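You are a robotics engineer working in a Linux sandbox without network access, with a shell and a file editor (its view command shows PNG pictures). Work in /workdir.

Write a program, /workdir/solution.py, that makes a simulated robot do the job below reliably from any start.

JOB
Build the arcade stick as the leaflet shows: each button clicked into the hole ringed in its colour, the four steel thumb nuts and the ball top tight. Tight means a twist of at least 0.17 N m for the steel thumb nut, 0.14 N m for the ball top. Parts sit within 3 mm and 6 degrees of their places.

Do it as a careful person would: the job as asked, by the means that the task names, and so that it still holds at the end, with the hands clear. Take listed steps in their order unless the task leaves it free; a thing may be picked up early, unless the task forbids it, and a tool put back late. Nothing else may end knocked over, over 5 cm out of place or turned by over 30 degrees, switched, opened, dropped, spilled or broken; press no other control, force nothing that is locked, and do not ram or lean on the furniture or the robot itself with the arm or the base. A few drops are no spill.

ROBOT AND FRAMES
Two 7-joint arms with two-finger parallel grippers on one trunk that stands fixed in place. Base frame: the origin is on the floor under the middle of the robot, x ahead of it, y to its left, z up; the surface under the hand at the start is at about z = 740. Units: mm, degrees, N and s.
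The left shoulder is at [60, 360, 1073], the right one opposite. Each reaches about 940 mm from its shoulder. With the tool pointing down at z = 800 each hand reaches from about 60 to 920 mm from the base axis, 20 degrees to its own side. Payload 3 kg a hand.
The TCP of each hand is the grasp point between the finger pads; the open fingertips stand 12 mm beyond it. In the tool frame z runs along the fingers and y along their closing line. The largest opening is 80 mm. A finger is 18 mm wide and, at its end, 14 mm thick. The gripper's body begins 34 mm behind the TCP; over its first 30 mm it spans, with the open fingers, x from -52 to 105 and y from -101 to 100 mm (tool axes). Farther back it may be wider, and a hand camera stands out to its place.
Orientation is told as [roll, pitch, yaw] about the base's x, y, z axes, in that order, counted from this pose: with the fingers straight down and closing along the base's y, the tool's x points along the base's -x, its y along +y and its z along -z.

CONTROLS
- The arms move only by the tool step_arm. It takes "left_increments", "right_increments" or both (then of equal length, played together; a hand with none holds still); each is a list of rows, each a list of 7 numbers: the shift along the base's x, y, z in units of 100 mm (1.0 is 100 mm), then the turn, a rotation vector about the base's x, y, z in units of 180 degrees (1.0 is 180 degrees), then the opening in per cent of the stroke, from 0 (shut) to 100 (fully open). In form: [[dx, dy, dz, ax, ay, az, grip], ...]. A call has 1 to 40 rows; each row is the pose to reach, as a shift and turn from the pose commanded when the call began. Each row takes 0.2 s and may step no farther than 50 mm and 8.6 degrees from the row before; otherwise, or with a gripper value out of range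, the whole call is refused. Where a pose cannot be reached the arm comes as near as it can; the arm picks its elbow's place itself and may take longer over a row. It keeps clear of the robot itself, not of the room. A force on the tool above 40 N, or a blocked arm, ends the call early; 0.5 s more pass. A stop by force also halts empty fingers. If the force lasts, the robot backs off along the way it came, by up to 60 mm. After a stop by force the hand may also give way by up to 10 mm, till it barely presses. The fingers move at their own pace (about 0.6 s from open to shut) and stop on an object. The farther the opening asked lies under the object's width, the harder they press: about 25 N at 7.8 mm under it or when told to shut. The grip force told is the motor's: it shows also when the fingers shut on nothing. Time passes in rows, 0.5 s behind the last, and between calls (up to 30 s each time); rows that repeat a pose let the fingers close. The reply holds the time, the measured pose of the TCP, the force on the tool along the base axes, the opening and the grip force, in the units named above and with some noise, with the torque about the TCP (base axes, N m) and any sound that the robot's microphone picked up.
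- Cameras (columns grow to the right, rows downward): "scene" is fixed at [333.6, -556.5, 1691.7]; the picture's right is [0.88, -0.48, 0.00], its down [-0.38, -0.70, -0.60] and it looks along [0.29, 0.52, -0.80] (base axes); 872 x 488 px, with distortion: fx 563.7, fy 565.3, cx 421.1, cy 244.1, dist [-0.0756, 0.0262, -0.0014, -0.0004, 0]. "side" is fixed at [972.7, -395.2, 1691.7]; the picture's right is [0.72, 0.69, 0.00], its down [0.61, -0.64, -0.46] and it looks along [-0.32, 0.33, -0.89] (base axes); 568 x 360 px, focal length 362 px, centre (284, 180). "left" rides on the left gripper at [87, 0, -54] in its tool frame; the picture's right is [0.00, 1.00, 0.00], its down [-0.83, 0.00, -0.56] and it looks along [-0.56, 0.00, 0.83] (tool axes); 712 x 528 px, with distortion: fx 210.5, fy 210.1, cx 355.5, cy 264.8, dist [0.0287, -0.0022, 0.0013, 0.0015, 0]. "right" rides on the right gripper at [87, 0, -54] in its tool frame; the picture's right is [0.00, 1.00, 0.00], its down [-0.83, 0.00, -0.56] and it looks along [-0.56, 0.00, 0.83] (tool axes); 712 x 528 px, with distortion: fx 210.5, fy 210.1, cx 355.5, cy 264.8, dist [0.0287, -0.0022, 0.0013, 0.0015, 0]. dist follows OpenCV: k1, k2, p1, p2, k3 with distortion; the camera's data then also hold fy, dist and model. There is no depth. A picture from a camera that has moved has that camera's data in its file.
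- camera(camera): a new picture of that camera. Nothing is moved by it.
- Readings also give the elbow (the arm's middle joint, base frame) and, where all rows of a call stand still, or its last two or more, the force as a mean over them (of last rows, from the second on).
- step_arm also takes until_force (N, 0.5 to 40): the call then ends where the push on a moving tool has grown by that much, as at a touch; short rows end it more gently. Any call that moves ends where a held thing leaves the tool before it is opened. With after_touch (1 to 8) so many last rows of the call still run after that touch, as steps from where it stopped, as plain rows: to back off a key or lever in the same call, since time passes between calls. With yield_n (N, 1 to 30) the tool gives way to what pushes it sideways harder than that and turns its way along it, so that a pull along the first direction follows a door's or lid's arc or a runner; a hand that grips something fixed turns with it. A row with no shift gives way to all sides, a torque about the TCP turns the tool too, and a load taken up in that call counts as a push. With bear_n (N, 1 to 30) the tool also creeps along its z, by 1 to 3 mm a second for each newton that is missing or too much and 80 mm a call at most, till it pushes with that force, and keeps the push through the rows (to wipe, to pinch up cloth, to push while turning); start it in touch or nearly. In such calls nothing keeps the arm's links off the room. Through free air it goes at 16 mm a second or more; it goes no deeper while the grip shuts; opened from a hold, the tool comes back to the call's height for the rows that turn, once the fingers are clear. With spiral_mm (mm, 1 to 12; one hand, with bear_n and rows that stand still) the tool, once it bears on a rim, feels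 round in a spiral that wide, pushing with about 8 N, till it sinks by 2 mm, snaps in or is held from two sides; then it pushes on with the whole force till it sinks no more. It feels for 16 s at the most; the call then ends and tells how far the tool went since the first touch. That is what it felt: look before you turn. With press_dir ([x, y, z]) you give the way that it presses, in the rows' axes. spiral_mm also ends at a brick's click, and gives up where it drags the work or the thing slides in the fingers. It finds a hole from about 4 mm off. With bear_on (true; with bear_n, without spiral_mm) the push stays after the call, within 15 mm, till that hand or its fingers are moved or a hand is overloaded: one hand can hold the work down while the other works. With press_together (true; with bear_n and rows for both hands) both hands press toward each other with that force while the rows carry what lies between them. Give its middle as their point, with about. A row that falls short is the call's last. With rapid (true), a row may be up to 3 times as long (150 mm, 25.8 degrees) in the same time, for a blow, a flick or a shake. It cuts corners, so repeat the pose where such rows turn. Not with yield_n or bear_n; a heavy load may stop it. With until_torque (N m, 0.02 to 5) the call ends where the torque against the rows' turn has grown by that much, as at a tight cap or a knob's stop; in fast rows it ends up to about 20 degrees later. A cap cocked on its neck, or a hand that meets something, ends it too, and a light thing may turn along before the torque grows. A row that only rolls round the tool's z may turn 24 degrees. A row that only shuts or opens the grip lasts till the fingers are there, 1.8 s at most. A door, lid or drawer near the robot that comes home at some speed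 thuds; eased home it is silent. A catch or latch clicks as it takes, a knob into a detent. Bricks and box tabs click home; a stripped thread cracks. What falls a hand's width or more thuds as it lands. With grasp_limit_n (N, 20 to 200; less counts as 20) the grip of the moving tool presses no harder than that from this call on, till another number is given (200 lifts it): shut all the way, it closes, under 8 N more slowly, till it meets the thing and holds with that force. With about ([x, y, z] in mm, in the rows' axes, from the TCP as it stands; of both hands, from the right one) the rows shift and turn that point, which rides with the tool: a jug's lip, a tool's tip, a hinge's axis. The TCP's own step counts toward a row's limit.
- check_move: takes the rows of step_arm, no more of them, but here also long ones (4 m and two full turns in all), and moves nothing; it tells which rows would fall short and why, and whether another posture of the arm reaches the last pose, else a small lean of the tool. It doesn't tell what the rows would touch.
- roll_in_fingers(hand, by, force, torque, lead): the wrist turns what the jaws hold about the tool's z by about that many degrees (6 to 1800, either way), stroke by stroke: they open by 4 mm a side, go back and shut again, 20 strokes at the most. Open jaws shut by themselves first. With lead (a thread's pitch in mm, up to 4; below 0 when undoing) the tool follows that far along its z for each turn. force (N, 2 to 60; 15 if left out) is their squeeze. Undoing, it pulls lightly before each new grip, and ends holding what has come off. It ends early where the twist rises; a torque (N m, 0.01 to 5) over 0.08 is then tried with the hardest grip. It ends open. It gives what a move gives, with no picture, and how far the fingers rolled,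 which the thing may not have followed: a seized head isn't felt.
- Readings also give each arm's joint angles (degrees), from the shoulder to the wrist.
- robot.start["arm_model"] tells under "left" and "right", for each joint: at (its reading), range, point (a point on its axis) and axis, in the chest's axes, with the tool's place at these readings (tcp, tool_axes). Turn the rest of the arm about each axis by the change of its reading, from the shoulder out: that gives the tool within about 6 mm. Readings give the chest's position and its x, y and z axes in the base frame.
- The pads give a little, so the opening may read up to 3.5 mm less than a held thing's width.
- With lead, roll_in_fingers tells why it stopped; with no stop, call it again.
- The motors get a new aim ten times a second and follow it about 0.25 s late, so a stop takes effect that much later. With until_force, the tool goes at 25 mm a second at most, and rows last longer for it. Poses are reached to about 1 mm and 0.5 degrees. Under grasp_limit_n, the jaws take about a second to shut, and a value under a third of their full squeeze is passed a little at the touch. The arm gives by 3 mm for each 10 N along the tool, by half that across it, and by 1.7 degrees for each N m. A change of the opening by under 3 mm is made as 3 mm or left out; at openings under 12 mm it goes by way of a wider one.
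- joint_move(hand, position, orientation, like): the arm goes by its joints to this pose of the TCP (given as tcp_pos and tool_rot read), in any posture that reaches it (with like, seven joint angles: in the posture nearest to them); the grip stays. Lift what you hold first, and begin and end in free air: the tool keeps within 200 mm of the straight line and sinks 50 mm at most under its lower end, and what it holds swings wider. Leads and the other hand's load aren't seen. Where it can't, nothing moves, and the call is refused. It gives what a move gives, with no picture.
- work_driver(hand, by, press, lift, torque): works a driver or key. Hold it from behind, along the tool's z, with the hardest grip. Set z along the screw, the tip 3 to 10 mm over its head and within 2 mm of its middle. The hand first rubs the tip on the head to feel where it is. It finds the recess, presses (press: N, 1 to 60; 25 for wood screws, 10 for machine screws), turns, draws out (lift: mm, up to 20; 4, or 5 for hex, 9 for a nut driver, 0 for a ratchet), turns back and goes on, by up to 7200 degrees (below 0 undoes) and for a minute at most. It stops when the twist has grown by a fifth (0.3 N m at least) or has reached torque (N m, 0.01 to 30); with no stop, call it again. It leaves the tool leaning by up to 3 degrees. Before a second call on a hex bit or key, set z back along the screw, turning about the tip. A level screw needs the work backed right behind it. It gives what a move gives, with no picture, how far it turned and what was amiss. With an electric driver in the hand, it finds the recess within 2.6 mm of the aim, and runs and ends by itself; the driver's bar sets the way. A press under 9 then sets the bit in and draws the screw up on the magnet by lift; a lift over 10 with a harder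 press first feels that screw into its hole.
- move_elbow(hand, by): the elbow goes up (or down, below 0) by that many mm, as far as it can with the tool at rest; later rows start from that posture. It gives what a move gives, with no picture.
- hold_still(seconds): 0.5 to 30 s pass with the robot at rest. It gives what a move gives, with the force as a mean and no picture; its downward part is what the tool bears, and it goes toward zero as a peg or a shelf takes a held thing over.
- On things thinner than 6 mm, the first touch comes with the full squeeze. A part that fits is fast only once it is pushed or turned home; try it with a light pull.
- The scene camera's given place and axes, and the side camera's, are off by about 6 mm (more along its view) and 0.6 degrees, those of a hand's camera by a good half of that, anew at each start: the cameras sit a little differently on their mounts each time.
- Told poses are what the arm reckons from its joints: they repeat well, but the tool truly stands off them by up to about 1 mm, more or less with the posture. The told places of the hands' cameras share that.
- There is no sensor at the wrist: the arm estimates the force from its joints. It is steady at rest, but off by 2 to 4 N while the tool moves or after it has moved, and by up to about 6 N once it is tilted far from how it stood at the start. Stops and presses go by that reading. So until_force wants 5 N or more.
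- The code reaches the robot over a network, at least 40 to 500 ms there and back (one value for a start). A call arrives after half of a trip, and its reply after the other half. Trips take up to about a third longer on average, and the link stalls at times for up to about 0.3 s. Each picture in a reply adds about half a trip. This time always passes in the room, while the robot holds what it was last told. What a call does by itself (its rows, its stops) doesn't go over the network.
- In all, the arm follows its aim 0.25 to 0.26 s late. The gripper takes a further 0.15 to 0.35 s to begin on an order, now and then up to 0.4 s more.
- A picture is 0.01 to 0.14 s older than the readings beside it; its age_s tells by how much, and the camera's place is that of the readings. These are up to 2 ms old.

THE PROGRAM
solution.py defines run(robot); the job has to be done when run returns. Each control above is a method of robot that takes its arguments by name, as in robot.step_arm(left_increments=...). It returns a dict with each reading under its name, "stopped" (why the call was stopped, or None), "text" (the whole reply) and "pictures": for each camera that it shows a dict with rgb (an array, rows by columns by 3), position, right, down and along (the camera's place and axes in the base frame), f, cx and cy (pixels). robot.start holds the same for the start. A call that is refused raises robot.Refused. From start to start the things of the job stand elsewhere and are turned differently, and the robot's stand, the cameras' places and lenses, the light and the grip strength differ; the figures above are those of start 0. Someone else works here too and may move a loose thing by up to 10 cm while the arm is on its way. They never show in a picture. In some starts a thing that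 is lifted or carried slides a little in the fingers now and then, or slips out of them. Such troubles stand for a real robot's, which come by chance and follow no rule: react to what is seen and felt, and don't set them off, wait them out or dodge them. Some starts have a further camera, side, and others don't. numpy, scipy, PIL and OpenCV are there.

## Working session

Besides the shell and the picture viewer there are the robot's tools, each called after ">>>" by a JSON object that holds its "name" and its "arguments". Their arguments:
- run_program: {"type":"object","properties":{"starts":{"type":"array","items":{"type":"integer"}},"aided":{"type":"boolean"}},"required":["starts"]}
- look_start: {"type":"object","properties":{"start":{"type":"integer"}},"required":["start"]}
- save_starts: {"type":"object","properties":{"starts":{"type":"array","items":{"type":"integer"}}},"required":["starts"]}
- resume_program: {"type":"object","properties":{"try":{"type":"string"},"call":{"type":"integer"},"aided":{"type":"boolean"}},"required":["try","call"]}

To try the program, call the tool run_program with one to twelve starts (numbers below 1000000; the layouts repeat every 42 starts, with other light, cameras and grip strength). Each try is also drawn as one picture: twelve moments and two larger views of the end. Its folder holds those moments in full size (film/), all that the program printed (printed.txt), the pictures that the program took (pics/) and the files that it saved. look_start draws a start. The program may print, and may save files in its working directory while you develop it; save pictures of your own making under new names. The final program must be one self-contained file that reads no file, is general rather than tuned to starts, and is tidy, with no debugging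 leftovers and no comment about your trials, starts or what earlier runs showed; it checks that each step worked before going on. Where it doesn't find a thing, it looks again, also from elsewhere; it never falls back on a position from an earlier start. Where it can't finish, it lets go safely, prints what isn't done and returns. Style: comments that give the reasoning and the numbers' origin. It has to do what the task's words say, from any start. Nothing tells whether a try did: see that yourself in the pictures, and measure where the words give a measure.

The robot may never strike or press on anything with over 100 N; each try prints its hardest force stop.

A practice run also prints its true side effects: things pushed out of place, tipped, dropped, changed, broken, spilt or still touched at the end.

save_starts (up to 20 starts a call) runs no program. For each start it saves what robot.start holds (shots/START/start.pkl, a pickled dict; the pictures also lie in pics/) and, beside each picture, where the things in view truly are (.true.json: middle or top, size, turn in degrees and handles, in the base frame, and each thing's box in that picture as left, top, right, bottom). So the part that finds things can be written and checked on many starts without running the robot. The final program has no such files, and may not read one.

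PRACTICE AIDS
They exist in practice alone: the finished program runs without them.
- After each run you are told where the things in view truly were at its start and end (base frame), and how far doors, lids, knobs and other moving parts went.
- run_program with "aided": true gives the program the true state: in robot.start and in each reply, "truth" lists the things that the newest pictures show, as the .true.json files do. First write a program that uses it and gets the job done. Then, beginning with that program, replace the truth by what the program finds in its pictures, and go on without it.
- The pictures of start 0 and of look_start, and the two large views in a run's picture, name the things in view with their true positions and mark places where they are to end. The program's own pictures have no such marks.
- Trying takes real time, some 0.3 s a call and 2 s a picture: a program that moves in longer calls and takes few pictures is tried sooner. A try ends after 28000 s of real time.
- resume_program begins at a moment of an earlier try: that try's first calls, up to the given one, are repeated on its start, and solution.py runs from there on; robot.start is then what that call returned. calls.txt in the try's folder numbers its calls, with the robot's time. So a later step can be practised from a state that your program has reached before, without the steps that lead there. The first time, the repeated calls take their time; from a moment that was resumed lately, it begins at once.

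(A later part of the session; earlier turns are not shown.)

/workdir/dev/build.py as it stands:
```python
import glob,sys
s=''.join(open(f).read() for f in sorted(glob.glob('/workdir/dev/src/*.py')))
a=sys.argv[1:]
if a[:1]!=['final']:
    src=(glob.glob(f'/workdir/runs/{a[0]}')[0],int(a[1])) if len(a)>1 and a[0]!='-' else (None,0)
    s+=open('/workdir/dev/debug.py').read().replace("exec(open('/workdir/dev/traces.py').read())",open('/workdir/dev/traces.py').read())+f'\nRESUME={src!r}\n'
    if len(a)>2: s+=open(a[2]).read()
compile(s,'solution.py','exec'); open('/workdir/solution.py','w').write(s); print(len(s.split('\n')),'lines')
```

```bash
cd /workdir/dev; cat src/a_geometry.py src/c_vision.py; python3 -m pyflakes --version 2>/dev/null; python3 -m flake8 --version 2>/dev/null
```

```text
"""Builds the arcade stick in the leaflet's order, with the two hand cameras as its eyes.

Every part is a small solid model that is fitted to the edges in the pictures. A grasp is
chosen by reach and by clearance from all known things; the held part and its place are then
measured in one picture, and the part is set in by touch. Units: mm, degrees, N, N m.
"""
import collections
import copy
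import dataclasses
import functools
import itertools
import math

import cv2
import numpy as np
from scipy.ndimage import maximum_filter1d
from scipy.optimize import linear_sum_assignment
from scipy.spatial import KDTree
from scipy.spatial.transform import Rotation

TABLE_Z = 740.0
UP = np.array([0.0, 0.0, 1.0])


# ---------------------------------------------------------------- poses (4 x 4 matrices)

def shift(x, y, z):
    pose = np.eye(4)
    pose[:3, 3] = x, y, z
    return pose


def turn(x, y, z):
    """The pose that turns by this rotation vector."""
    pose = np.eye(4)
    pose[:3, :3] = cv2.Rodrigues(np.radians([float(x), float(y), float(z)]))[0]
    return pose


def upright(x, y, z, yaw=0.0):
    return shift(x, y, z) @ turn(0, 0, yaw)


def inverse(pose):
    return np.linalg.inv(pose)


def carry(pose, points):
    return np.asarray(points, float) @ pose[:3, :3].T + pose[:3, 3]


def yaw_of(pose):
    return math.degrees(math.atan2(pose[1, 0] - pose[0, 1], pose[0, 0] + pose[1, 1]))


def tilt_of(pose):
    return math.degrees(math.acos(np.clip(pose[2, 2], -1, 1)))


def rotvec_of(pose):
    return Rotation.from_matrix(pose[:3, :3]).as_rotvec(degrees=True)


def wrap(angle, period=360.0):
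    return (angle + period / 2) % period - period / 2


def gap(a, b):
    """The level distance between two poses."""
    return float(np.linalg.norm(a[:2, 3] - b[:2, 3]))


def unit(vectors):
    return vectors / np.maximum(np.linalg.norm(vectors, axis=-1, keepdims=True), 1e-9)


# ---------------------------------------------------------------- solid models
# A curve is a pair of arrays: points on it, and its directions there.

def circle(x, y, z, radius):
    angles = np.linspace(0, 2 * np.pi, int(np.clip(2.6 * radius, 12, 36)), endpoint=False)
    cos, sin = np.cos(angles), np.sin(angles)
    return (np.stack([x + radius * cos, y + radius * sin, z + 0 * cos], 1),
            np.stack([-sin, cos, 0 * cos], 1))


def line(start, end):
    start, end = np.array(start, float), np.array(end, float)
    count = int(np.clip(1.2 * math.sqrt(np.linalg.norm(end - start)), 1, 20))
    share = np.linspace(0.05, 0.95, 2 * count + 1)[1::2, None]
    return start + share * (end - start), np.tile(unit(end - start), (count, 1))


def join(curves):
    return tuple(np.concatenate(arrays) for arrays in zip(*curves))


def rectangle(x0, x1, y0, y1, z):
    corners = [(x0, y0, z), (x1, y0, z), (x1, y1, z), (x0, y1, z)]
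    return join(line(corners[k - 1], corners[k]) for k in range(4))


def span(low, high, step):
    return np.linspace(low, high, int(math.ceil((high - low) / step)) + 1)


def grid(*axes):
    return np.stack(np.meshgrid(*axes, indexing="ij"), -1).reshape(-1, len(axes))


def slab(start, way, low, high):
    """The stretch of the rays start + t * way that lies between low and high."""
    way = np.where(np.abs(way) < 1e-9, 1e-9, way)
    first, second = (low - start) / way, (high - start) / way
    return np.minimum(first, second), np.maximum(first, second)


class Box:
    def __init__(self, x0, x1, y0, y1, z0, z1):
        self.low = np.array([min(x0, x1), min(y0, y1), min(z0, z1)], float)
        self.high = np.array([max(x0, x1), max(y0, y1), max(z0, z1)], float)
        self.corners = grid(*zip(self.low, self.high))

    def edges(self, eye):
        """Its silhouette: the edges at which a face toward the eye meets one that is turned away."""
        facing = np.where(self.corners == self.low, eye < self.low, eye > self.high)
        return join(line(a, b) for (a, faces), (b, _) in itertools.combinations(zip(self.corners, facing), 2)
                    if np.count_nonzero(a != b) == 1 and np.count_nonzero(faces[a == b]) == 1)

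    def hides(self, points, eye, grow):
        enter, leave = slab(points, eye - points, self.low - grow, self.high + grow)
        return np.maximum(enter.max(1), 0) < np.minimum(leave.min(1), 1)

    def filling(self, step):
        return grid(*(span(low, high, step) for low, high in zip(self.low, self.high)))

    def distance(self, points):
        beyond = np.maximum(self.low - points, points - self.high)
        return np.linalg.norm(np.maximum(beyond, 0), axis=1) + np.minimum(beyond.max(1), 0)


class Cylinder:
    """An upright cylinder; its radius may be smaller by taper at the bottom."""

    def __init__(self, radius, z0, z1, x=0.0, y=0.0, taper=0.0):
        self.radius, self.foot, self.z0, self.z1 = radius, radius - taper, z0, z1
        self.axis = np.array([x, y], float)

    def edges(self, eye):
        curves = [circle(*self.axis, self.z0, self.foot), circle(*self.axis, self.z1, self.radius)]
        way = eye[:2] - self.axis
        if np.linalg.norm(way) > 1.2 * self.radius:
            aside = math.acos(self.radius / np.linalg.norm(way))
            for angle in math.atan2(way[1], way[0]) + np.array([-aside, aside]):
                out = np.array([math.cos(angle), math.sin(angle)])
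                curves.append(line((*self.axis + self.foot * out, self.z0), (*self.axis + self.radius * out, self.z1)))
        return join(curves)

    def hides(self, points, eye, grow):
        way, off = eye - points, points[:, :2] - self.axis
        enter, leave = slab(points[:, 2], way[:, 2], self.z0 - grow, self.z1 + grow)
        enter, leave = np.maximum(enter, 0), np.minimum(leave, 1)
        nearest = -(off * way[:, :2]).sum(1) / np.maximum((way[:, :2] ** 2).sum(1), 1e-9)
        miss = np.linalg.norm(off + np.clip(nearest, enter, leave)[:, None] * way[:, :2], axis=1)
        return (enter < leave) & (miss < self.foot + grow)

    def filling(self, step):
        rings = [circle(*self.axis, z, radius)[0] for z in span(self.z0, self.z1, step)
                 for radius in span(0, np.interp(z, (self.z0, self.z1), (self.foot, self.radius)), step)[1:]]
        return np.concatenate(rings)


class Sphere:
    """A ball with its middle at height z, and a flat at 0."""

    def __init__(self, radius, z):
        self.radius, self.middle = radius, np.array([0.0, 0.0, z])

    def edges(self, eye):
        way = eye - self.middle
        along, share = unit(way), self.radius / np.linalg.norm(way)
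        across = unit(np.cross(along, [1.0, 0.0, 0.0] if abs(along[0]) < 0.7 else [0.0, 1.0, 0.0]))
        axes = np.array([across, np.cross(along, across), along])
        points, ways = circle(0, 0, self.radius * share, self.radius * math.sqrt(1 - share ** 2))
        return self.middle + points @ axes, ways @ axes

    def hides(self, points, eye, grow):
        way, off = eye - points, points - self.middle
        nearest = np.clip(-(off * way).sum(1) / (way ** 2).sum(1), 0, 1)
        return np.linalg.norm(off + nearest[:, None] * way, axis=1) < self.radius + grow

    def filling(self, step):
        heights = span(-self.middle[2], self.radius, step)
        return np.concatenate([circle(0, 0, self.middle[2] + z, math.sqrt(self.radius ** 2 - z ** 2))[0]
                               for z in heights])


class Shape:
    """Solids, which hide things and are kept clear of, and the curves that pictures show of them:
    the marks, and the edges of those solids that are drawn (all, unless told otherwise)."""

    def __init__(self, solids, marks=(), drawn=None):
        self.solids, self.marks = list(solids), list(marks)
        self.drawn = self.solids if drawn is None else drawn

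    def hides(self, points, eye, grow):
        hidden = np.zeros(len(points), bool)
        for solid in self.solids:
            hidden |= solid.hides(points, eye, grow)
        return hidden

    def outline(self, eye):
        """The curves that an eye at this point of the shape's own frame sees."""
        curves = self.marks + [solid.edges(eye) for solid in self.drawn]
        points, ways = join(curves)
        seen = ~self.hides(points, eye, -0.15)
        return points[seen], ways[seen]

    def cloud(self):
        """Points all through the solids, close enough that no finger fits between them."""
        return np.concatenate([solid.filling(4.0) for solid in self.solids])

    def steady(self):
        """The tilt from which it surely falls back on its foot: somewhat under that at which it tips over."""
        foot = self.cloud[self.cloud[:, 2] < self.cloud[:, 2].min() + 0.1]
        tips = math.degrees(math.atan2(foot[:, :2].max(0).min(), self.cloud[:, 2].mean()))
        return max(0.75 * tips, tips - 10)

    def laid(self, turned):
        """The pose in which it is turned so, with its middle over the origin and its lowest point at z = 0."""
        cloud = carry(turned, self.cloud)
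        return shift(*-cloud[:, :2].mean(0), -cloud[:, 2].min()) @ turned


# ---------------------------------------------------------------- pictures

def camera_pose(picture):
    pose = shift(*picture["position"])
    pose[:3, :3] = Rotation.from_matrix(np.array([picture[k] for k in ("right", "down", "along")]).T).as_matrix()
    return pose


def tints(image):
    """Logarithms of red over green, of blue over green, and of green: shade changes only the last."""
    logs = np.log(image + 4)
    return logs[..., 0] - logs[..., 1], logs[..., 2] - logs[..., 1], logs[..., 1]


class View:
    """One picture of a hand's camera, with the tool's pose and opening at that moment."""

    def __init__(self, picture, tool, mount, opening, table_tint=None):
        self.rgb, self.tool, self.opening = np.ascontiguousarray(picture["rgb"]), tool, opening
        self.focus = np.array([picture["f"], picture.get("fy", picture["f"])], float)
        self.centre = np.array([picture["cx"], picture["cy"]]) - 0.5    # told from the pixel's corner
        self.lens = np.array(picture.get("dist", np.zeros(5)), float)
        self.image = cv2.GaussianBlur(self.rgb.astype(np.float32), (0, 0), 0.6)
        self.fingers = finger_shape(opening)
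        self.mount_at(mount)
        self.table_tint = self.commonest_tint() if table_tint is None else table_tint

    def mount_at(self, mount):
        self.camera = self.tool @ mount
        self.eye = self.camera[:3, 3]

    def from_tool(self):
        """The same picture with the tool's frame for a world, to fit what rides in the hand."""
        other = copy.copy(self)
        other.tool = np.eye(4)
        other.mount_at(inverse(self.tool) @ self.camera)
        return other

    def project(self, points):
        local = (points - self.eye) @ self.camera[:3, :3]
        depth = np.maximum(local[..., 2], 1e-3)
        x, y = local[..., 0] / depth, local[..., 1] / depth
        k1, k2, p1, p2 = self.lens[:4]
        square = np.minimum(x * x + y * y, 9)       # beyond the picture the lens's model folds back
        radial = 1 + k1 * square + k2 * square ** 2
        return self.centre + self.focus * np.stack([x * radial + 2 * p1 * x * y + p2 * (square + 2 * x * x),
                                                    y * radial + 2 * p2 * x * y + p1 * (square + 2 * y * y)], -1)

    def rays(self, pixels):
        matrix = np.array([[self.focus[0], 0, self.centre[0]], [0, self.focus[1], self.centre[1]], [0, 0, 1]])
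        flat = cv2.undistortPoints(np.asarray(pixels, float).reshape(-1, 1, 2), matrix, self.lens)[:, 0]
        return unit(np.hstack([flat, np.ones((len(flat), 1))])) @ self.camera[:3, :3].T

    def commonest_tint(self):
        """The tint that most of the table top straight under the camera has."""
        points = grid(np.arange(0, 200, 5.0), np.arange(-150, 150, 5.0), [TABLE_Z]) + [*self.eye[:2], 0]
        red, blue, _ = tints(self.sample(self.project(points[self.sees(points)])))
        samples = np.stack([red, blue], 1)
        alike = np.abs(samples[:, None] - samples).max(2) < 0.02
        return np.median(samples[alike[alike.sum(1).argmax()]], axis=0)

    def colours(self):
        """Each pixel's kind of colour, judged against the table, which cancels light and cast."""
        red, blue, green = tints(cv2.GaussianBlur(self.image, (0, 0), 0.6))
        red, blue = red - self.table_tint[0], blue - self.table_tint[1]
        height, width = red.shape
        pixels = grid(np.arange(1.5, height, 4), np.arange(1.5, width, 4))[:, ::-1]
        covered = ~self.sees(self.eye + 1000 * self.rays(pixels), grow=1.5)
        covered = cv2.resize(covered.reshape(len(np.arange(1.5, height, 4)), -1).astype(np.uint8), (width, height))
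        plain = (np.abs(red) < 0.03) & (np.abs(blue) < 0.03) & (covered == 0)
        light = green - np.percentile(green[plain] if plain.sum() > 2000 else green, 65)
        black = (light < -1.3) | ((light < -0.55) & (blue > 0.04))      # shadows keep the table's tint
        return np.select([covered > 0, red > 0.45, blue < -0.6, blue - red > 0.5, black,
                          blue > 0.04, (red > 0.08) & (blue < -0.1)],
                         [UNSEEN, RED, YELLOW, BLUE, DARK, PALE, WOOD], TABLE).astype(np.uint8)

    def colours_at(self, points):
        height, width = self.colours.shape
        pixels = np.clip(self.project(points) + 0.5, 0, [width - 1, height - 1]).astype(int)
        return self.colours[pixels[..., 1], pixels[..., 0]]         # the picture's border is UNSEEN

    def inside(self, pixels, border):
        height, width = self.rgb.shape[:2]
        return ((pixels[..., 0] > border) & (pixels[..., 0] < width - 1 - border)
                & (pixels[..., 1] > border) & (pixels[..., 1] < height - 1 - border))

    def sees(self, points, others=(), grow=1.0):
        """Which points lie in the picture, hidden neither by the gripper nor by the other parts."""
        seen = self.inside(self.project(points), 6)
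        for shape, pose in [(self.fingers, self.tool)] + [(part.shape, part.pose) for part in others]:
            back = inverse(pose)
            seen &= ~shape.hides(carry(back, points), carry(back, self.eye), grow if shape is self.fingers else -0.3)
        return seen

    def sample(self, pixels, image=None):
        image = self.image if image is None else image
        flat = pixels.reshape(len(pixels), -1, 2).astype(np.float32)
        values = cv2.remap(image, flat, None, cv2.INTER_LINEAR, borderMode=cv2.BORDER_REPLICATE)
        return values.reshape(pixels.shape[:-1] + image.shape[2:])

    def normals(self, points, ways):
        """The pixels of a curve, and the directions across it in the picture."""
        pixels = self.project(points)
        along = unit(self.project(points + 0.05 * ways) - pixels)
        return pixels, np.stack([along[:, 1], -along[:, 0]], 1)

    def edge_offsets(self, pixels, normals, reach):
        """How far across the curve the clearest edge lies (pixels), and its contrast."""
        steps = np.arange(-reach - 0.75, reach + 0.76, 0.25)
        across = pixels[:, None] + steps[None, :, None] * normals[:, None]
        along = 0.8 * np.stack([-normals[:, 1], normals[:, 0]], 1)[:, None]
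        profile = (self.sample(across - along) + self.sample(across) + self.sample(across + along)) / 3
        contrast, steps = np.linalg.norm(profile[:, 4:] - profile[:, :-4], axis=2), steps[2:-2]
        before, middle, after = contrast[:, :-2], contrast[:, 1:-1], contrast[:, 2:]
        # Of two edges the nearer one wins, unless the farther is much the clearer.
        merit = np.where((middle >= before) & (middle > after), middle, 0) / (1 + (steps[1:-1] / reach) ** 2)
        pick = np.arange(len(pixels)), merit.argmax(1)
        bend = np.minimum(before[pick] - 2 * middle[pick] + after[pick], -1e-6)
        offsets = steps[1:-1][pick[1]] + 0.125 * (before[pick] - after[pick]) / bend
        return offsets, np.where(merit[pick] > 0, middle[pick], 0)


def visible_outline(shape, pose, view, others=()):
    points, ways = shape.outline(carry(inverse(pose), view.eye))
    points, ways = carry(pose, points), ways @ pose[:3, :3].T
    seen = view.sees(points, others)
    return points[seen], ways[seen]


def edge_strengths(shape, pose, view, shifts, others=(), across=0.7):
    """For each shift of a model and each point of its outline, from 0 to 1, how much the picture changes across it."""
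    points, ways = visible_outline(shape, pose, view, others)
    if len(points) == 0:
        return np.zeros((len(shifts), 0))
    aside, pixels = across * view.normals(points, ways)[1], view.project(points + shifts[:, None])
    contrast = np.linalg.norm(view.sample(pixels + aside) - view.sample(pixels - aside), axis=2)
    return contrast / (contrast + 20)


def slide(shape, pose, views, reach, others=()):
    """Tries level shifts of a model up to reach (mm) and takes the one with most edges under it."""
    shifts = grid(span(-reach, reach, 1.2), span(-reach, reach, 1.2), [0.0])
    merit = sum(edge_strengths(shape, pose, view, shifts, others).sum(1) for view in views)
    return shift(*shifts[np.argmax(merit - 1e-3 * np.linalg.norm(shifts, axis=1))]) @ pose


EDGE_CONTRAST = 5.0     # grey levels a pixel; the grain stays under half of it
PER_DEGREE = np.array([1, 1, 1, *[math.pi / 180] * 3])


def edge_rows(shape, pose, view, reach, pivot, others=()):
    """A row for each point of a model's outline: the pixels that it goes across itself for each mm
    of shift and each degree of turn about pivot, the pixels to the edge, and the edge's weight."""
    points, ways = visible_outline(shape, pose, view, others)
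    if len(points) == 0:
        return np.zeros((0, 8))
    pixels, normals = view.normals(points, ways)
    offset, contrast = view.edge_offsets(pixels, normals, reach)
    per_mm = np.stack([((view.project(points + 0.1 * axis) - pixels) * normals).sum(1) / 0.1 for axis in np.eye(3)], 1)
    return np.column_stack([np.hstack([per_mm, np.cross(points - pivot, per_mm)]) * PER_DEGREE,
                            offset, np.where(contrast > EDGE_CONTRAST, contrast / (contrast + 15), 0)])


def solve(rows, spread, moved, reach):
    """Least squares, with Cauchy's weights against wrong edges, for unknowns that lie within about
    spread of where they began and have moved so far. Gives the next step and the share of edges found."""
    slopes, offsets, weights = rows[:, :-2], rows[:, -2], rows[:, -1]
    step, scale, firmness = 0 * moved, max(0.35, reach / 4), np.maximum(spread, 1e-4) ** -2
    for _ in range(8):
        trust = weights / (1 + ((offsets - slopes @ step) / scale) ** 2) / (2 * scale) ** 2
        step = np.linalg.solve(slopes.T @ (trust[:, None] * slopes) + np.diag(firmness),
                               slopes.T @ (trust * offsets) - moved * firmness)
    return step, np.sum((weights > 0) & (np.abs(offsets - slopes @ step) < 0.8)) / max(len(rows), 1)


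def nudged(pose, step):
    return shift(*pose[:3, 3] + step[:3]) @ turn(*step[3:]) @ shift(*-pose[:3, 3]) @ pose


def fit(shape, pose, views, spread, reach=4.0, others=()):
    """Moves a model onto the edges in the views; gives its pose and the share of edges found.

    spread: how far it may be off in x, y, z and about x, y, z (base axes). reach: in pixels.
    """
    moved = np.zeros(6)
    for width in np.geomspace(reach, 1.5, 6):
        rows = np.vstack([edge_rows(shape, pose, view, width, pose[:3, 3], others) for view in views])
        step, found = solve(rows, spread, moved, width)
        pose, moved = nudged(pose, step), moved + step
    return pose, found
```

```bash
cd /workdir/dev; cp -r src src_094; python3 build.py
```

```text
2372 lines
```

>>> {"name": "run_program", "arguments": {"starts": [161,162,163,164,165,166,167,168,169,170,171,173]}}

```text
start 161: the program ran to its end; ended at 1415 s after 707 calls; force stops 0; side effects: none; picture: runs/094_start161/film.png
truly, at the start (base frame, mm): lever unit middle [737.0, 238.0, 780.0], turned -92.0 degrees; encoder board middle [762.0, 58.0, 761.0], turned -89.0 degrees; shaft sleeve middle [561.0, -285.0, 757.0], turned 45.0 degrees; dust washer middle [764.0, -53.0, 757.0], turned -89.0 degrees; control panel middle [643.0, 392.0, 768.0], turned 5.0 degrees; steel thumb nut middle [483.0, -66.0, 746.0], turned 180.0 degrees; steel thumb nut middle [531.0, -333.0, 746.0], turned 88.0 degrees; steel thumb nut middle [712.0, -133.0, 746.0], turned -140.0 degrees; steel thumb nut middle [587.0, -220.0, 746.0], turned 2.0 degrees; red arcade button middle [638.0, -221.0, 755.0], turned 82.0 degrees; yellow arcade button middle [610.0, -64.0, 755.0], turned 85.0 degrees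; blue arcade button middle [730.0, -255.0, 755.0], turned -94.0 degrees; white arcade button middle [468.0, -119.0, 755.0], turned -19.0 degrees; blue arcade button middle [544.0, -73.0, 755.0], turned -139.0 degrees; white arcade button middle [436.0, 91.0, 755.0], turned 88.0 degrees; red arcade button middle [680.0, -76.0, 755.0], turned 98.0 degrees
truly, at the end (base frame, mm): lever unit middle [591.0, 175.0, 786.0], turned -90.0 degrees; shaft sleeve middle [591.0, 175.0, 801.0], turned 111.0 degrees; dust washer middle [591.0, 175.0, 791.0], turned -45.0 degrees; control panel middle [594.0, 99.0, 788.0], turned -91.0 degrees; steel thumb nut middle [662.0, 210.0, 796.0], turned 29.0 degrees; steel thumb nut middle [660.0, -13.0, 796.0], turned -138.0 degrees; steel thumb nut middle [528.0, 212.0, 796.0], turned -4.0 degrees; steel thumb nut middle [526.0, -12.0, 796.0], turned -172.0 degrees; red arcade button middle [602.0, 117.0, 784.0], turned 81.0 degrees; yellow arcade button middle [613.0, 78.0, 784.0], turned 95.0 degrees; blue arcade button middle [564.0, 117.0, 784.0], turned -140.0 degrees; white arcade button middle [575.0, 79.0, 784.0], turned 55.0 degrees; blue arcade button middle [613.0, 40.0, 784.0], turned -139.0 degrees; white arcade button middle [606.0, 2.0, 784.0], turned 42.0 degrees; red arcade button middle [575.0, 41.0, 784.0], turned -80.0 degrees; yellow arcade button middle [568.0, 3.0, 784.0], turned -138.0 degrees
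sleeve: the sleeve has slipped out of the fingers
The arcade stick is built.
calls 708 real 839 cpu 58

start 162: the program ran to its end; ended at 1545 s after 730 calls; force stops 0; side effects: none; picture: runs/094_start162/film.png
truly, at the start (base frame, mm): lever unit middle [804.0, 137.0, 780.0], turned -90.0 degrees; encoder board middle [797.0, 6.0, 761.0], turned 50.0 degrees; shaft sleeve middle [867.0, -386.0, 757.0], turned -44.0 degrees; dust washer middle [803.0, -106.0, 757.0], turned -93.0 degrees; control panel middle [697.0, 279.0, 768.0], turned -3.0 degrees; steel thumb nut middle [720.0, -175.0, 746.0], turned -173.0 degrees; steel thumb nut middle [726.0, -235.0, 746.0], turned 81.0 degrees; steel thumb nut middle [739.0, -277.0, 746.0], turned 9.0 degrees; steel thumb nut middle [583.0, -170.0, 746.0], turned 135.0 degrees; red arcade button middle [404.0, -228.0, 755.0], turned -5.0 degrees; yellow arcade button middle [508.0, 70.0, 755.0], turned 148.0 degrees; blue arcade button middle [768.0, -173.0, 755.0], turned -172.0 degrees; white arcade button middle [544.0, -264.0, 755.0], turned -49.0 degrees; blue arcade button middle [824.0, -170.0, 755.0], turned 6.0 degrees; white arcade button middle [490.0, -94.0, 755.0], turned 46.0 degrees; red arcade button middle [651.0, -213.0, 755.0], turned 122.0 degrees
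truly, at the end (base frame, mm): lever unit middle [640.0, 76.0, 786.0], turned -88.0 degrees; encoder board middle [639.0, -45.0, 760.0], turned -90.0 degrees; shaft sleeve middle [640.0, 75.0, 801.0], turned 35.0 degrees; dust washer middle [640.0, 75.0, 791.0], turned -68.0 degrees; control panel middle [645.0, -1.0, 788.0], turned -90.0 degrees; steel thumb nut middle [711.0, -113.0, 796.0], turned -152.0 degrees; steel thumb nut middle [577.0, -112.0, 796.0], turned 154.0 degrees; steel thumb nut middle [577.0, 112.0, 796.0], turned 130.0 degrees; steel thumb nut middle [711.0, 111.0, 796.0], turned -80.0 degrees; red arcade button middle [653.0, 17.0, 784.0], turned -5.0 degrees; yellow arcade button middle [620.0, -96.0, 784.0], turned 31.0 degrees; blue arcade button middle [615.0, 18.0, 784.0], turned -157.0 degrees; white arcade button middle [627.0, -20.0, 784.0], turned 50.0 degrees; blue arcade button middle [665.0, -59.0, 784.0], turned 97.0 degrees; white arcade button middle [658.0, -97.0, 784.0], turned 121.0 degrees; red arcade button middle [627.0, -58.0, 784.0], turned 92.0 degrees
The arcade stick is built.
calls 731 real 997 cpu 58

start 163: the program ran to its end; ended at 1478 s after 755 calls; force stops 0; side effects: none; picture: runs/094_start163/film.png
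truly, at the start (base frame, mm): lever unit middle [758.0, 177.0, 780.0], turned -73.0 degrees; encoder board middle [741.0, 50.0, 761.0], turned 157.0 degrees; shaft sleeve middle [641.0, -138.0, 757.0], turned 114.0 degrees; dust washer middle [729.0, -36.0, 757.0], turned -90.0 degrees; control panel middle [560.0, 321.0, 768.0], turned 3.0 degrees; steel thumb nut middle [587.0, -223.0, 746.0], turned 107.0 degrees; steel thumb nut middle [872.0, -320.0, 746.0], turned -55.0 degrees; steel thumb nut middle [634.0, -262.0, 746.0], turned 56.0 degrees; steel thumb nut middle [693.0, -309.0, 746.0], turned 124.0 degrees; red arcade button middle [803.0, -343.0, 755.0], turned -153.0 degrees; yellow arcade button middle [761.0, -199.0, 755.0], turned 172.0 degrees; blue arcade button middle [404.0, -108.0, 755.0], turned 70.0 degrees; white arcade button middle [574.0, -175.0, 755.0], turned -82.0 degrees; blue arcade button middle [475.0, -203.0, 755.0], turned -49.0 degrees; white arcade button middle [621.0, -379.0, 755.0], turned -1.0 degrees; red arcade button middle [465.0, -269.0, 755.0], turned 178.0 degrees
truly, at the end (base frame, mm): lever unit middle [589.0, 123.0, 786.0], turned -88.0 degrees; encoder board middle [589.0, 3.0, 760.0], turned -90.0 degrees; shaft sleeve middle [589.0, 124.0, 801.0], turned 89.0 degrees; dust washer middle [590.0, 123.0, 791.0], turned -51.0 degrees; control panel middle [594.0, 47.0, 788.0], turned -89.0 degrees; steel thumb nut middle [526.0, 159.0, 796.0], turned -146.0 degrees; steel thumb nut middle [661.0, -64.0, 796.0], turned -158.0 degrees; steel thumb nut middle [660.0, 160.0, 796.0], turned -160.0 degrees; steel thumb nut middle [527.0, -65.0, 796.0], turned -90.0 degrees; red arcade button middle [576.0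, -11.0, 784.0], turned -62.0 degrees; yellow arcade button middle [614.0, 28.0, 784.0], turned -111.0 degrees; blue arcade button middle [614.0, -10.0, 784.0], turned 130.0 degrees; white arcade button middle [576.0, 27.0, 784.0], turned 5.0 degrees; blue arcade button middle [564.0, 65.0, 784.0], turned -93.0 degrees; white arcade button middle [609.0, -48.0, 784.0], turned -15.0 degrees; red arcade button middle [602.0, 66.0, 784.0], turned -179.0 degrees
thumb nut: the thumb nut has slipped out of the fingers
white button: the white button has slipped out of the fingers
yellow button: the yellow button has slipped out of the fingers
The arcade stick is built.
calls 756 real 930 cpu 87

start 164: the program ran to its end; ended at 1444 s after 741 calls; force stops 0; side effects: none; picture: runs/094_start164/film.png
truly, at the start (base frame, mm): lever unit middle [732.0, 244.0, 780.0], turned 128.0 degrees; encoder board middle [747.0, 119.0, 761.0], turned -84.0 degrees; shaft sleeve middle [433.0, 73.0, 757.0], turned -159.0 degrees; dust washer middle [759.0, 8.0, 757.0], turned -84.0 degrees; control panel middle [705.0, 391.0, 768.0], turned 1.0 degrees; steel thumb nut middle [684.0, -159.0, 746.0], turned 172.0 degrees; steel thumb nut middle [665.0, -306.0, 746.0], turned -5.0 degrees; steel thumb nut middle [881.0, -275.0, 746.0], turned 70.0 degrees; steel thumb nut middle [769.0, -80.0, 746.0], turned -95.0 degrees; red arcade button middle [440.0, -113.0, 755.0], turned 102.0 degrees; yellow arcade button middle [458.0, -247.0, 755.0], turned -156.0 degrees; blue arcade button middle [634.0, -143.0, 755.0], turned -90.0 degrees; white arcade button middle [520.0, -121.0, 755.0], turned -178.0 degrees; blue arcade button middle [371.0, -125.0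, 755.0], turned 82.0 degrees; white arcade button middle [513.0, -173.0, 755.0], turned -83.0 degrees; red arcade button middle [642.0, -73.0, 755.0], turned -88.0 degrees
truly, at the end (base frame, mm): lever unit middle [588.0, 175.0, 786.0], turned 91.0 degrees; encoder board middle [586.0, 54.0, 760.0], turned -91.0 degrees; shaft sleeve middle [588.0, 174.0, 801.0], turned 162.0 degrees; dust washer middle [588.0, 174.0, 791.0], turned -105.0 degrees; control panel middle [592.0, 98.0, 788.0], turned -90.0 degrees; steel thumb nut middle [525.0, 211.0, 796.0], turned -115.0 degrees; steel thumb nut middle [659.0, 210.0, 796.0], turned 161.0 degrees; steel thumb nut middle [658.0, -14.0, 796.0], turned -117.0 degrees; steel thumb nut middle [524.0, -13.0, 796.0], turned 62.0 degrees; red arcade button middle [600.0, 116.0, 784.0], turned 87.0 degrees; yellow arcade button middle [612.0, 78.0, 784.0], turned -111.0 degrees; blue arcade button middle [562.0, 116.0, 784.0], turned -135.0 degrees; white arcade button middle [574.0, 78.0, 784.0], turned -104.0 degrees; blue arcade button middle [611.0, 40.0, 784.0], turned 97.0 degrees; white arcade button middle [605.0, 2.0, 784.0], turned -38.0 degrees; red arcade button middle [573.0, 40.0, 784.0], turned -43.0 degrees
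The arcade stick is built.
calls 742 real 896 cpu 67

start 165: the program ran to its end; ended at 1944 s after 1046 calls; force stops 0; side effects: none; picture: runs/094_start165/film.png
truly, at the start (base frame, mm): lever unit middle [840.0, 78.0, 780.0], turned 28.0 degrees; encoder board middle [850.0, -30.0, 761.0], turned 151.0 degrees; shaft sleeve middle [836.0, -471.0, 757.0], turned -11.0 degrees; dust washer middle [845.0, -161.0, 757.0], turned -90.0 degrees; control panel middle [728.0, 257.0, 768.0], turned 12.0 degrees; steel thumb nut middle [710.0, -215.0, 746.0], turned 140.0 degrees; steel thumb nut middle [675.0, -376.0, 746.0], turned -116.0 degrees; steel thumb nut middle [738.0, -383.0, 746.0], turned 179.0 degrees; steel thumb nut middle [569.0, -347.0, 746.0], turned 49.0 degrees; red arcade button middle [701.0, -283.0, 755.0], turned -83.0 degrees; yellow arcade button middle [525.0, -125.0, 755.0], turned 79.0 degrees; blue arcade button middle [763.0, -261.0, 755.0], turned 84.0 degrees; white arcade button middle [842.0, -278.0, 755.0], turned 35.0 degrees; blue arcade button middle [618.0, -269.0, 755.0], turned -57.0 degrees; white arcade button middle [449.0, -134.0, 755.0], turned -115.0 degrees; red arcade button middle [773.0, -335.0, 755.0], turned -109.0 degrees
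truly, at the end (base frame, mm): lever unit middle [691.0, 25.0, 786.0], turned 1.0 degrees; encoder board middle [688.0, -96.0, 760.0], turned -91.0 degrees; shaft sleeve middle [691.0, 24.0, 801.0], turned 33.0 degrees; dust washer middle [691.0, 24.0, 791.0], turned -45.0 degrees; control panel middle [694.0, -52.0, 788.0], turned -91.0 degrees; steel thumb nut middle [759.0, -164.0, 796.0], turned -137.0 degrees; steel thumb nut middle [628.0, 61.0, 796.0], turned 124.0 degrees; steel thumb nut middle [762.0, 60.0, 796.0], turned -28.0 degrees; steel thumb nut middle [625.0, -163.0, 796.0], turned 169.0 degrees; red arcade button middle [676.0, -109.0, 784.0], turned -99.0 degrees; yellow arcade button middle [714.0, -72.0, 784.0], turned 153.0 degrees; blue arcade button middle [714.0, -110.0, 784.0], turned 98.0 degrees; white arcade button middle [707.0, -148.0, 784.0], turned 125.0 degrees; blue arcade button middle [664.0, -33.0, 784.0], turned -103.0 degrees; white arcade button middle [676.0, -71.0, 784.0], turned -41.0 degrees; red arcade button middle [702.0, -34.0, 784.0], turned -95.0 degrees
panel: the panel does not go in
The arcade stick is built.
calls 1047 real 1289 cpu 84

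start 166: the program ran to its end; ended at 1562 s after 723 calls; force stops 0; side effects: none; picture: runs/094_start166/film.png
truly, at the start (base frame, mm): lever unit middle [757.0, 64.0, 780.0], turned -76.0 degrees; encoder board middle [745.0, -78.0, 757.0], turned 7.0 degrees; shaft sleeve middle [371.0, -252.0, 757.0], turned 107.0 degrees; dust washer middle [741.0, -150.0, 757.0], turned -89.0 degrees; control panel middle [642.0, 226.0, 768.0], turned 14.0 degrees; steel thumb nut middle [724.0, -261.0, 746.0], turned 6.0 degrees; steel thumb nut middle [729.0, -380.0, 746.0], turned -85.0 degrees; steel thumb nut middle [436.0, -131.0, 746.0], turned -97.0 degrees; steel thumb nut middle [740.0, -315.0, 746.0], turned -150.0 degrees; red arcade button middle [649.0, -294.0, 755.0], turned 178.0 degrees; yellow arcade button middle [419.0, -309.0, 755.0], turned -5.0 degrees; blue arcade button middle [519.0, -401.0, 755.0], turned -29.0 degrees; white arcade button middle [576.0, -316.0, 755.0], turned 50.0 degrees; blue arcade button middle [651.0, -242.0, 755.0], turned -6.0 degrees; white arcade button middle [527.0, -214.0, 755.0], turned -75.0 degrees; red arcade button middle [403.0, -199.0, 755.0], turned -133.0 degrees
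truly, at the end (base frame, mm): encoder board middle [590.0, -95.0, 760.0], turned -90.0 degrees; shaft sleeve middle [590.0, 26.0, 801.0], turned 109.0 degrees; dust washer middle [591.0, 26.0, 791.0], turned 15.0 degrees; control panel middle [595.0, -51.0, 788.0], turned -90.0 degrees; steel thumb nut middle [527.0, 62.0, 796.0], turned 69.0 degrees; steel thumb nut middle [661.0, 62.0, 796.0], turned 97.0 degrees; steel thumb nut middle [528.0, -162.0, 796.0], turned 113.0 degrees; steel thumb nut middle [662.0, -162.0, 796.0], turned -10.0 degrees; red arcade button middle [577.0, -109.0, 784.0], turned 178.0 degrees; yellow arcade button middle [615.0, -71.0, 784.0], turned 40.0 degrees; blue arcade button middle [565.0, -33.0, 784.0], turned -64.0 degrees; white arcade button middle [577.0, -71.0, 784.0], turned 140.0 degrees; blue arcade button middle [615.0, -109.0, 784.0], turned -35.0 degrees; white arcade button middle [609.0, -147.0, 784.0], turned -60.0 degrees; red arcade button middle [603.0, -33.0, 784.0], turned -154.0 degrees; yellow arcade button middle [571.0, -147.0, 784.0], turned 20.0 degrees
thumb nut: the fingers read 0.0 mm on the thumb nut
thumb nut: the thumb nut has slipped out of the fingers
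The arcade stick is built.
calls 724 real 959 cpu 79

start 167: the program ran to its end; ended at 1422 s after 708 calls; force stops 0; side effects: none; picture: runs/094_start167/film.png
truly, at the start (base frame, mm): lever unit middle [754.0, 152.0, 780.0], turned -27.0 degrees; encoder board middle [720.0, -135.0, 752.0], turned -91.0 degrees; shaft sleeve middle [609.0, -259.0, 757.0], turned 76.0 degrees; dust washer middle [750.0, -122.0, 757.0], turned -90.0 degrees; control panel middle [537.0, 279.0, 768.0], turned -22.0 degrees; steel thumb nut middle [525.0, -234.0, 746.0], turned 40.0 degrees; steel thumb nut middle [545.0, -377.0, 746.0], turned 106.0 degrees; steel thumb nut middle [623.0, -423.0, 746.0], turned -50.0 degrees; steel thumb nut middle [769.0, -214.0, 746.0], turned -140.0 degrees; red arcade button middle [660.0, -280.0, 755.0], turned 65.0 degrees; yellow arcade button middle [442.0, -189.0, 755.0], turned -164.0 degrees; blue arcade button middle [391.0, 16.0, 755.0], turned -123.0 degrees; white arcade button middle [591.0, -212.0, 755.0], turned -34.0 degrees; blue arcade button middle [377.0, -289.0, 755.0], turned -143.0 degrees; white arcade button middle [646.0, -348.0, 755.0], turned 168.0 degrees; red arcade button middle [711.0, -219.0, 755.0], turned -13.0 degrees
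truly, at the end (base frame, mm): lever unit middle [589.0, 75.0, 786.0], turned -89.0 degrees; encoder board middle [587.0, -46.0, 760.0], turned -91.0 degrees; shaft sleeve middle [589.0, 75.0, 801.0], turned 98.0 degrees; dust washer middle [590.0, 74.0, 791.0], turned -137.0 degrees; control panel middle [592.0, 0.0, 788.0], turned -90.0 degrees; steel thumb nut middle [658.0, -113.0, 796.0], turned 174.0 degrees; steel thumb nut middle [660.0, 111.0, 796.0], turned -89.0 degrees; steel thumb nut middle [524.0, -112.0, 796.0], turned 90.0 degrees; steel thumb nut middle [526.0, 112.0, 796.0], turned 63.0 degrees; red arcade button middle [600.0, 18.0, 784.0], turned 109.0 degrees; yellow arcade button middle [567.0, -96.0, 784.0], turned 166.0 degrees; blue arcade button middle [611.0, -58.0, 784.0], turned -123.0 degrees; white arcade button middle [605.0, -96.0, 784.0], turned -3.0 degrees; blue arcade button middle [562.0, 18.0, 784.0], turned 171.0 degrees; white arcade button middle [574.0, -20.0, 784.0], turned -85.0 degrees; red arcade button middle [573.0, -58.0, 784.0], turned -44.0 degrees
The arcade stick is built.
calls 709 real 862 cpu 46

start 168: the program ran to its end; ended at 1374 s after 684 calls; force stops 0; side effects: none; picture: runs/094_start168/film.png
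truly, at the start (base frame, mm): lever unit middle [780.0, 168.0, 780.0], turned -93.0 degrees; encoder board middle [819.0, 66.0, 759.0], turned 74.0 degrees; shaft sleeve middle [745.0, -236.0, 757.0], turned 2.0 degrees; dust washer middle [798.0, -54.0, 757.0], turned -91.0 degrees; control panel middle [640.0, 321.0, 768.0], turned -5.0 degrees; steel thumb nut middle [597.0, -183.0, 746.0], turned 176.0 degrees; steel thumb nut middle [502.0, -60.0, 746.0], turned 147.0 degrees; steel thumb nut middle [431.0, -184.0, 746.0], turned 165.0 degrees; steel thumb nut middle [450.0, -83.0, 746.0], turned -133.0 degrees; red arcade button middle [701.0, -300.0, 755.0], turned 42.0 degrees; yellow arcade button middle [667.0, -227.0, 755.0], turned -96.0 degrees; blue arcade button middle [831.0, -246.0, 755.0], turned 111.0 degrees; white arcade button middle [825.0, -371.0, 755.0], turned 86.0 degrees; blue arcade button middle [521.0, -289.0, 755.0], turned 172.0 degrees; white arcade button middle [731.0, -187.0, 755.0], turned 168.0 degrees; red arcade button middle [657.0, -134.0, 755.0], turned -95.0 degrees
truly, at the end (base frame, mm): lever unit middle [643.0, 124.0, 786.0], turned -89.0 degrees; encoder board middle [639.0, 3.0, 760.0], turned -91.0 degrees; shaft sleeve middle [643.0, 124.0, 801.0], turned 20.0 degrees; dust washer middle [643.0, 125.0, 791.0], turned 14.0 degrees; control panel middle [646.0, 48.0, 788.0], turned -91.0 degrees; steel thumb nut middle [576.0, -63.0, 796.0], turned -85.0 degrees; steel thumb nut middle [710.0, -65.0, 796.0], turned 117.0 degrees; steel thumb nut middle [714.0, 159.0, 796.0], turned -166.0 degrees; steel thumb nut middle [580.0, 161.0, 796.0], turned 34.0 degrees; red arcade button middle [654.0, 66.0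, 784.0], turned 56.0 degrees; yellow arcade button middle [665.0, 27.0, 784.0], turned -52.0 degrees; blue arcade button middle [665.0, -11.0, 784.0], turned 154.0 degrees; white arcade button middle [658.0, -49.0, 784.0], turned 130.0 degrees; blue arcade button middle [616.0, 66.0, 784.0], turned 127.0 degrees; white arcade button middle [627.0, 28.0, 784.0], turned -117.0 degrees; red arcade button middle [627.0, -10.0, 784.0], turned -141.0 degrees
The arcade stick is built.
calls 685 real 854 cpu 47

start 169: the program ran to its end; ended at 1549 s after 757 calls; force stops 0; side effects: none; picture: runs/094_start169/film.png
truly, at the start (base frame, mm): lever unit middle [738.0, 211.0, 780.0], turned 7.0 degrees; encoder board middle [741.0, 94.0, 758.0], turned -10.0 degrees; shaft sleeve middle [661.0, -65.0, 757.0], turned -50.0 degrees; dust washer middle [763.0, -23.0, 757.0], turned -85.0 degrees; control panel middle [571.0, 371.0, 768.0], turned -6.0 degrees; steel thumb nut middle [382.0, -180.0, 746.0], turned -18.0 degrees; steel thumb nut middle [523.0, -238.0, 746.0], turned 149.0 degrees; steel thumb nut middle [624.0, -197.0, 746.0], turned -112.0 degrees; steel thumb nut middle [703.0, -224.0, 746.0], turned 82.0 degrees; red arcade button middle [756.0, -177.0, 755.0], turned -3.0 degrees; yellow arcade button middle [538.0, -87.0, 755.0], turned 76.0 degrees; blue arcade button middle [378.0, 52.0, 755.0], turned 12.0 degrees; white arcade button middle [900.0, -200.0, 755.0], turned 161.0 degrees; blue arcade button middle [435.0, -60.0, 755.0], turned -102.0 degrees; white arcade button middle [663.0, -142.0, 755.0], turned -46.0 degrees; red arcade button middle [732.0, -100.0, 755.0], turned -121.0 degrees
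truly, at the end (base frame, mm): lever unit middle [593.0, 175.0, 786.0], turned 1.0 degrees; encoder board middle [590.0, 54.0, 760.0], turned -91.0 degrees; shaft sleeve middle [592.0, 175.0, 801.0], turned -35.0 degrees; dust washer middle [593.0, 175.0, 791.0], turned -46.0 degrees; control panel middle [596.0, 99.0, 788.0], turned -91.0 degrees; steel thumb nut middle [530.0, 212.0, 796.0], turned 147.0 degrees; steel thumb nut middle [664.0, 210.0, 796.0], turned -44.0 degrees; steel thumb nut middle [527.0, -12.0, 796.0], turned 35.0 degrees; steel thumb nut middle [661.0, -14.0, 796.0], turned -125.0 degrees; red arcade button middle [604.0, 117.0, 784.0], turned 11.0 degrees; yellow arcade button middle [570.0, 3.0, 784.0], turned 30.0 degrees; blue arcade button middle [566.0, 117.0, 784.0], turned -64.0 degrees; white arcade button middle [608.0, 3.0, 784.0], turned -110.0 degrees; blue arcade button middle [615.0, 40.0, 784.0], turned -86.0 degrees; white arcade button middle [578.0, 79.0, 784.0], turned 42.0 degrees; red arcade button middle [577.0, 41.0, 784.0], turned -107.0 degrees
The arcade stick is built.
calls 758 real 1031 cpu 58

start 170: the program ran to its end; ended at 1994 s after 897 calls; force stops 1, the hardest at 40 N; side effects: none; picture: runs/094_start170/film.png
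truly, at the start (base frame, mm): lever unit middle [764.0, 248.0, 780.0], turned -69.0 degrees; encoder board middle [737.0, 100.0, 761.0], turned -94.0 degrees; shaft sleeve middle [764.0, -177.0, 757.0], turned 147.0 degrees; dust washer middle [729.0, -10.0, 757.0], turned -94.0 degrees; control panel middle [610.0, 404.0, 768.0], turned -2.0 degrees; steel thumb nut middle [348.0, -172.0, 746.0], turned -85.0 degrees; steel thumb nut middle [632.0, -110.0, 746.0], turned 4.0 degrees; steel thumb nut middle [649.0, -343.0, 746.0], turned -6.0 degrees; steel thumb nut middle [439.0, -314.0, 746.0], turned 177.0 degrees; red arcade button middle [401.0, -143.0, 755.0], turned -108.0 degrees; yellow arcade button middle [557.0, -124.0, 755.0], turned 64.0 degrees; blue arcade button middle [437.0, -223.0, 755.0], turned -78.0 degrees; white arcade button middle [776.0, -233.0, 755.0], turned 3.0 degrees; blue arcade button middle [390.0, 133.0, 755.0], turned -144.0 degrees; white arcade button middle [473.0, 10.0, 755.0], turned 163.0 degrees; red arcade button middle [684.0, -122.0, 755.0], turned -121.0 degrees
truly, at the end (base frame, mm): lever unit middle [592.0, 175.0, 786.0], turned -88.0 degrees; encoder board middle [591.0, 54.0, 760.0], turned -90.0 degrees; shaft sleeve middle [592.0, 174.0, 801.0], turned -151.0 degrees; dust washer middle [593.0, 175.0, 791.0], turned 25.0 degrees; control panel middle [596.0, 98.0, 788.0], turned -90.0 degrees; steel thumb nut middle [529.0, 211.0, 796.0], turned 135.0 degrees; steel thumb nut middle [663.0, 211.0, 796.0], turned 9.0 degrees; steel thumb nut middle [663.0, -13.0, 796.0], turned 136.0 degrees; steel thumb nut middle [529.0, -13.0, 796.0], turned -48.0 degrees; red arcade button middle [604.0, 116.0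, 784.0], turned -123.0 degrees; yellow arcade button middle [616.0, 78.0, 784.0], turned 94.0 degrees; blue arcade button middle [616.0, 40.0, 784.0], turned -53.0 degrees; white arcade button middle [578.0, 78.0, 784.0], turned 174.0 degrees; blue arcade button middle [566.0, 116.0, 784.0], turned 127.0 degrees; white arcade button middle [610.0, 2.0, 784.0], turned 90.0 degrees; red arcade button middle [578.0, 40.0, 784.0], turned -151.0 degrees
thumb nut: the thumb nut has slipped out of the fingers
white button: the white button has slipped out of the fingers
The arcade stick is built.
calls 898 real 1284 cpu 117

start 171: the program ran to its end; ended at 1897 s after 925 calls; force stops 0; side effects: none; picture: runs/094_start171/film.png
truly, at the start (base frame, mm): lever unit middle [755.0, 169.0, 780.0], turned 89.0 degrees; encoder board middle [757.0, 30.0, 759.0], turned 179.0 degrees; shaft sleeve middle [661.0, -117.0, 757.0], turned 158.0 degrees; dust washer middle [754.0, -52.0, 757.0], turned -88.0 degrees; control panel middle [619.0, 364.0, 768.0], turned 15.0 degrees; steel thumb nut middle [690.0, -160.0, 746.0], turned -69.0 degrees; steel thumb nut middle [859.0, -256.0, 746.0], turned 175.0 degrees; steel thumb nut middle [623.0, -273.0, 746.0], turned 111.0 degrees; steel thumb nut middle [362.0, -221.0, 746.0], turned -22.0 degrees; red arcade button middle [571.0, -224.0, 755.0], turned 87.0 degrees; yellow arcade button middle [732.0, -219.0, 755.0], turned 4.0 degrees; blue arcade button middle [547.0, -164.0, 755.0], turned 174.0 degrees; white arcade button middle [667.0, -219.0, 755.0], turned 41.0 degrees; blue arcade button middle [451.0, -105.0, 755.0], turned 7.0 degrees; white arcade button middle [804.0, -264.0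, 755.0], turned 90.0 degrees; red arcade button middle [408.0, 6.0, 755.0], turned -46.0 degrees
truly, at the end (base frame, mm): lever unit middle [589.0, 128.0, 786.0], turned 92.0 degrees; encoder board middle [589.0, 7.0, 760.0], turned -90.0 degrees; shaft sleeve middle [589.0, 128.0, 801.0], turned 165.0 degrees; dust washer middle [589.0, 128.0, 791.0], turned -133.0 degrees; control panel middle [593.0, 52.0, 788.0], turned -89.0 degrees; steel thumb nut middle [527.0, -60.0, 796.0], turned -3.0 degrees; steel thumb nut middle [661.0, -59.0, 796.0], turned -125.0 degrees; steel thumb nut middle [659.0, 165.0, 796.0], turned -125.0 degrees; steel thumb nut middle [525.0, 164.0, 796.0], turned 123.0 degrees; red arcade button middle [601.0, 71.0, 784.0], turned 88.0 degrees; yellow arcade button middle [613.0, 33.0, 784.0], turned 65.0 degrees; blue arcade button middle [563.0, 70.0, 784.0], turned 130.0 degrees; white arcade button middle [575.0, 32.0, 784.0], turned 132.0 degrees; blue arcade button middle [614.0, -5.0, 784.0], turned 37.0 degrees; white arcade button middle [609.0, -43.0, 784.0], turned 151.0 degrees; red arcade button middle [576.0, -6.0, 784.0], turned -135.0 degrees
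thumb nut: the thumb nut has come off its thread
The arcade stick is built.
calls 926 real 1277 cpu 166

start 173: the program ran to its end; ended at 1487 s after 709 calls; force stops 0; side effects: none; picture: runs/094_start173/film.png
truly, at the start (base frame, mm): lever unit middle [748.0, 185.0, 780.0], turned -96.0 degrees; encoder board middle [796.0, 19.0, 761.0], turned -92.0 degrees; shaft sleeve middle [828.0, -156.0, 757.0], turned 8.0 degrees; dust washer middle [793.0, -92.0, 757.0], turned -92.0 degrees; control panel middle [683.0, 315.0, 768.0], turned 1.0 degrees; steel thumb nut middle [633.0, -365.0, 746.0], turned -121.0 degrees; steel thumb nut middle [438.0, -285.0, 746.0], turned -48.0 degrees; steel thumb nut middle [632.0, -190.0, 746.0], turned 92.0 degrees; steel thumb nut middle [632.0, -300.0, 746.0], turned -158.0 degrees; red arcade button middle [819.0, -434.0, 755.0], turned -109.0 degrees; yellow arcade button middle [422.0, -116.0, 755.0], turned -108.0 degrees; blue arcade button middle [608.0, -251.0, 755.0], turned 87.0 degrees; white arcade button middle [719.0, -293.0, 755.0], turned -152.0 degrees; blue arcade button middle [730.0, -206.0, 755.0], turned 61.0 degrees; white arcade button middle [506.0, -47.0, 755.0], turned -39.0 degrees; red arcade button middle [936.0, -346.0, 755.0], turned -20.0 degrees
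truly, at the end (base frame, mm): lever unit middle [640.0, 74.0, 786.0], turned -91.0 degrees; encoder board middle [638.0, -47.0, 760.0], turned -91.0 degrees; shaft sleeve middle [640.0, 74.0, 801.0], turned 83.0 degrees; dust washer middle [641.0, 74.0, 791.0], turned -165.0 degrees; control panel middle [643.0, -2.0, 788.0], turned -91.0 degrees; steel thumb nut middle [711.0, 109.0, 796.0], turned 14.0 degrees; steel thumb nut middle [577.0, 110.0, 796.0], turned 99.0 degrees; steel thumb nut middle [709.0, -115.0, 796.0], turned 179.0 degrees; steel thumb nut middle [575.0, -114.0, 796.0], turned -104.0 degrees; red arcade button middle [651.0, 16.0, 784.0], turned -95.0 degrees; yellow arcade button middle [663.0, -22.0, 784.0], turned -79.0 degrees; blue arcade button middle [613.0, 16.0, 784.0], turned 41.0 degrees; white arcade button middle [625.0, -22.0, 784.0], turned -48.0 degrees; blue arcade button middle [663.0, -60.0, 784.0], turned 76.0 degrees; white arcade button middle [656.0, -98.0, 784.0], turned 66.0 degrees; red arcade button middle [625.0, -60.0, 784.0], turned 145.0 degrees
The arcade stick is built.
calls 710 real 903 cpu 72
```

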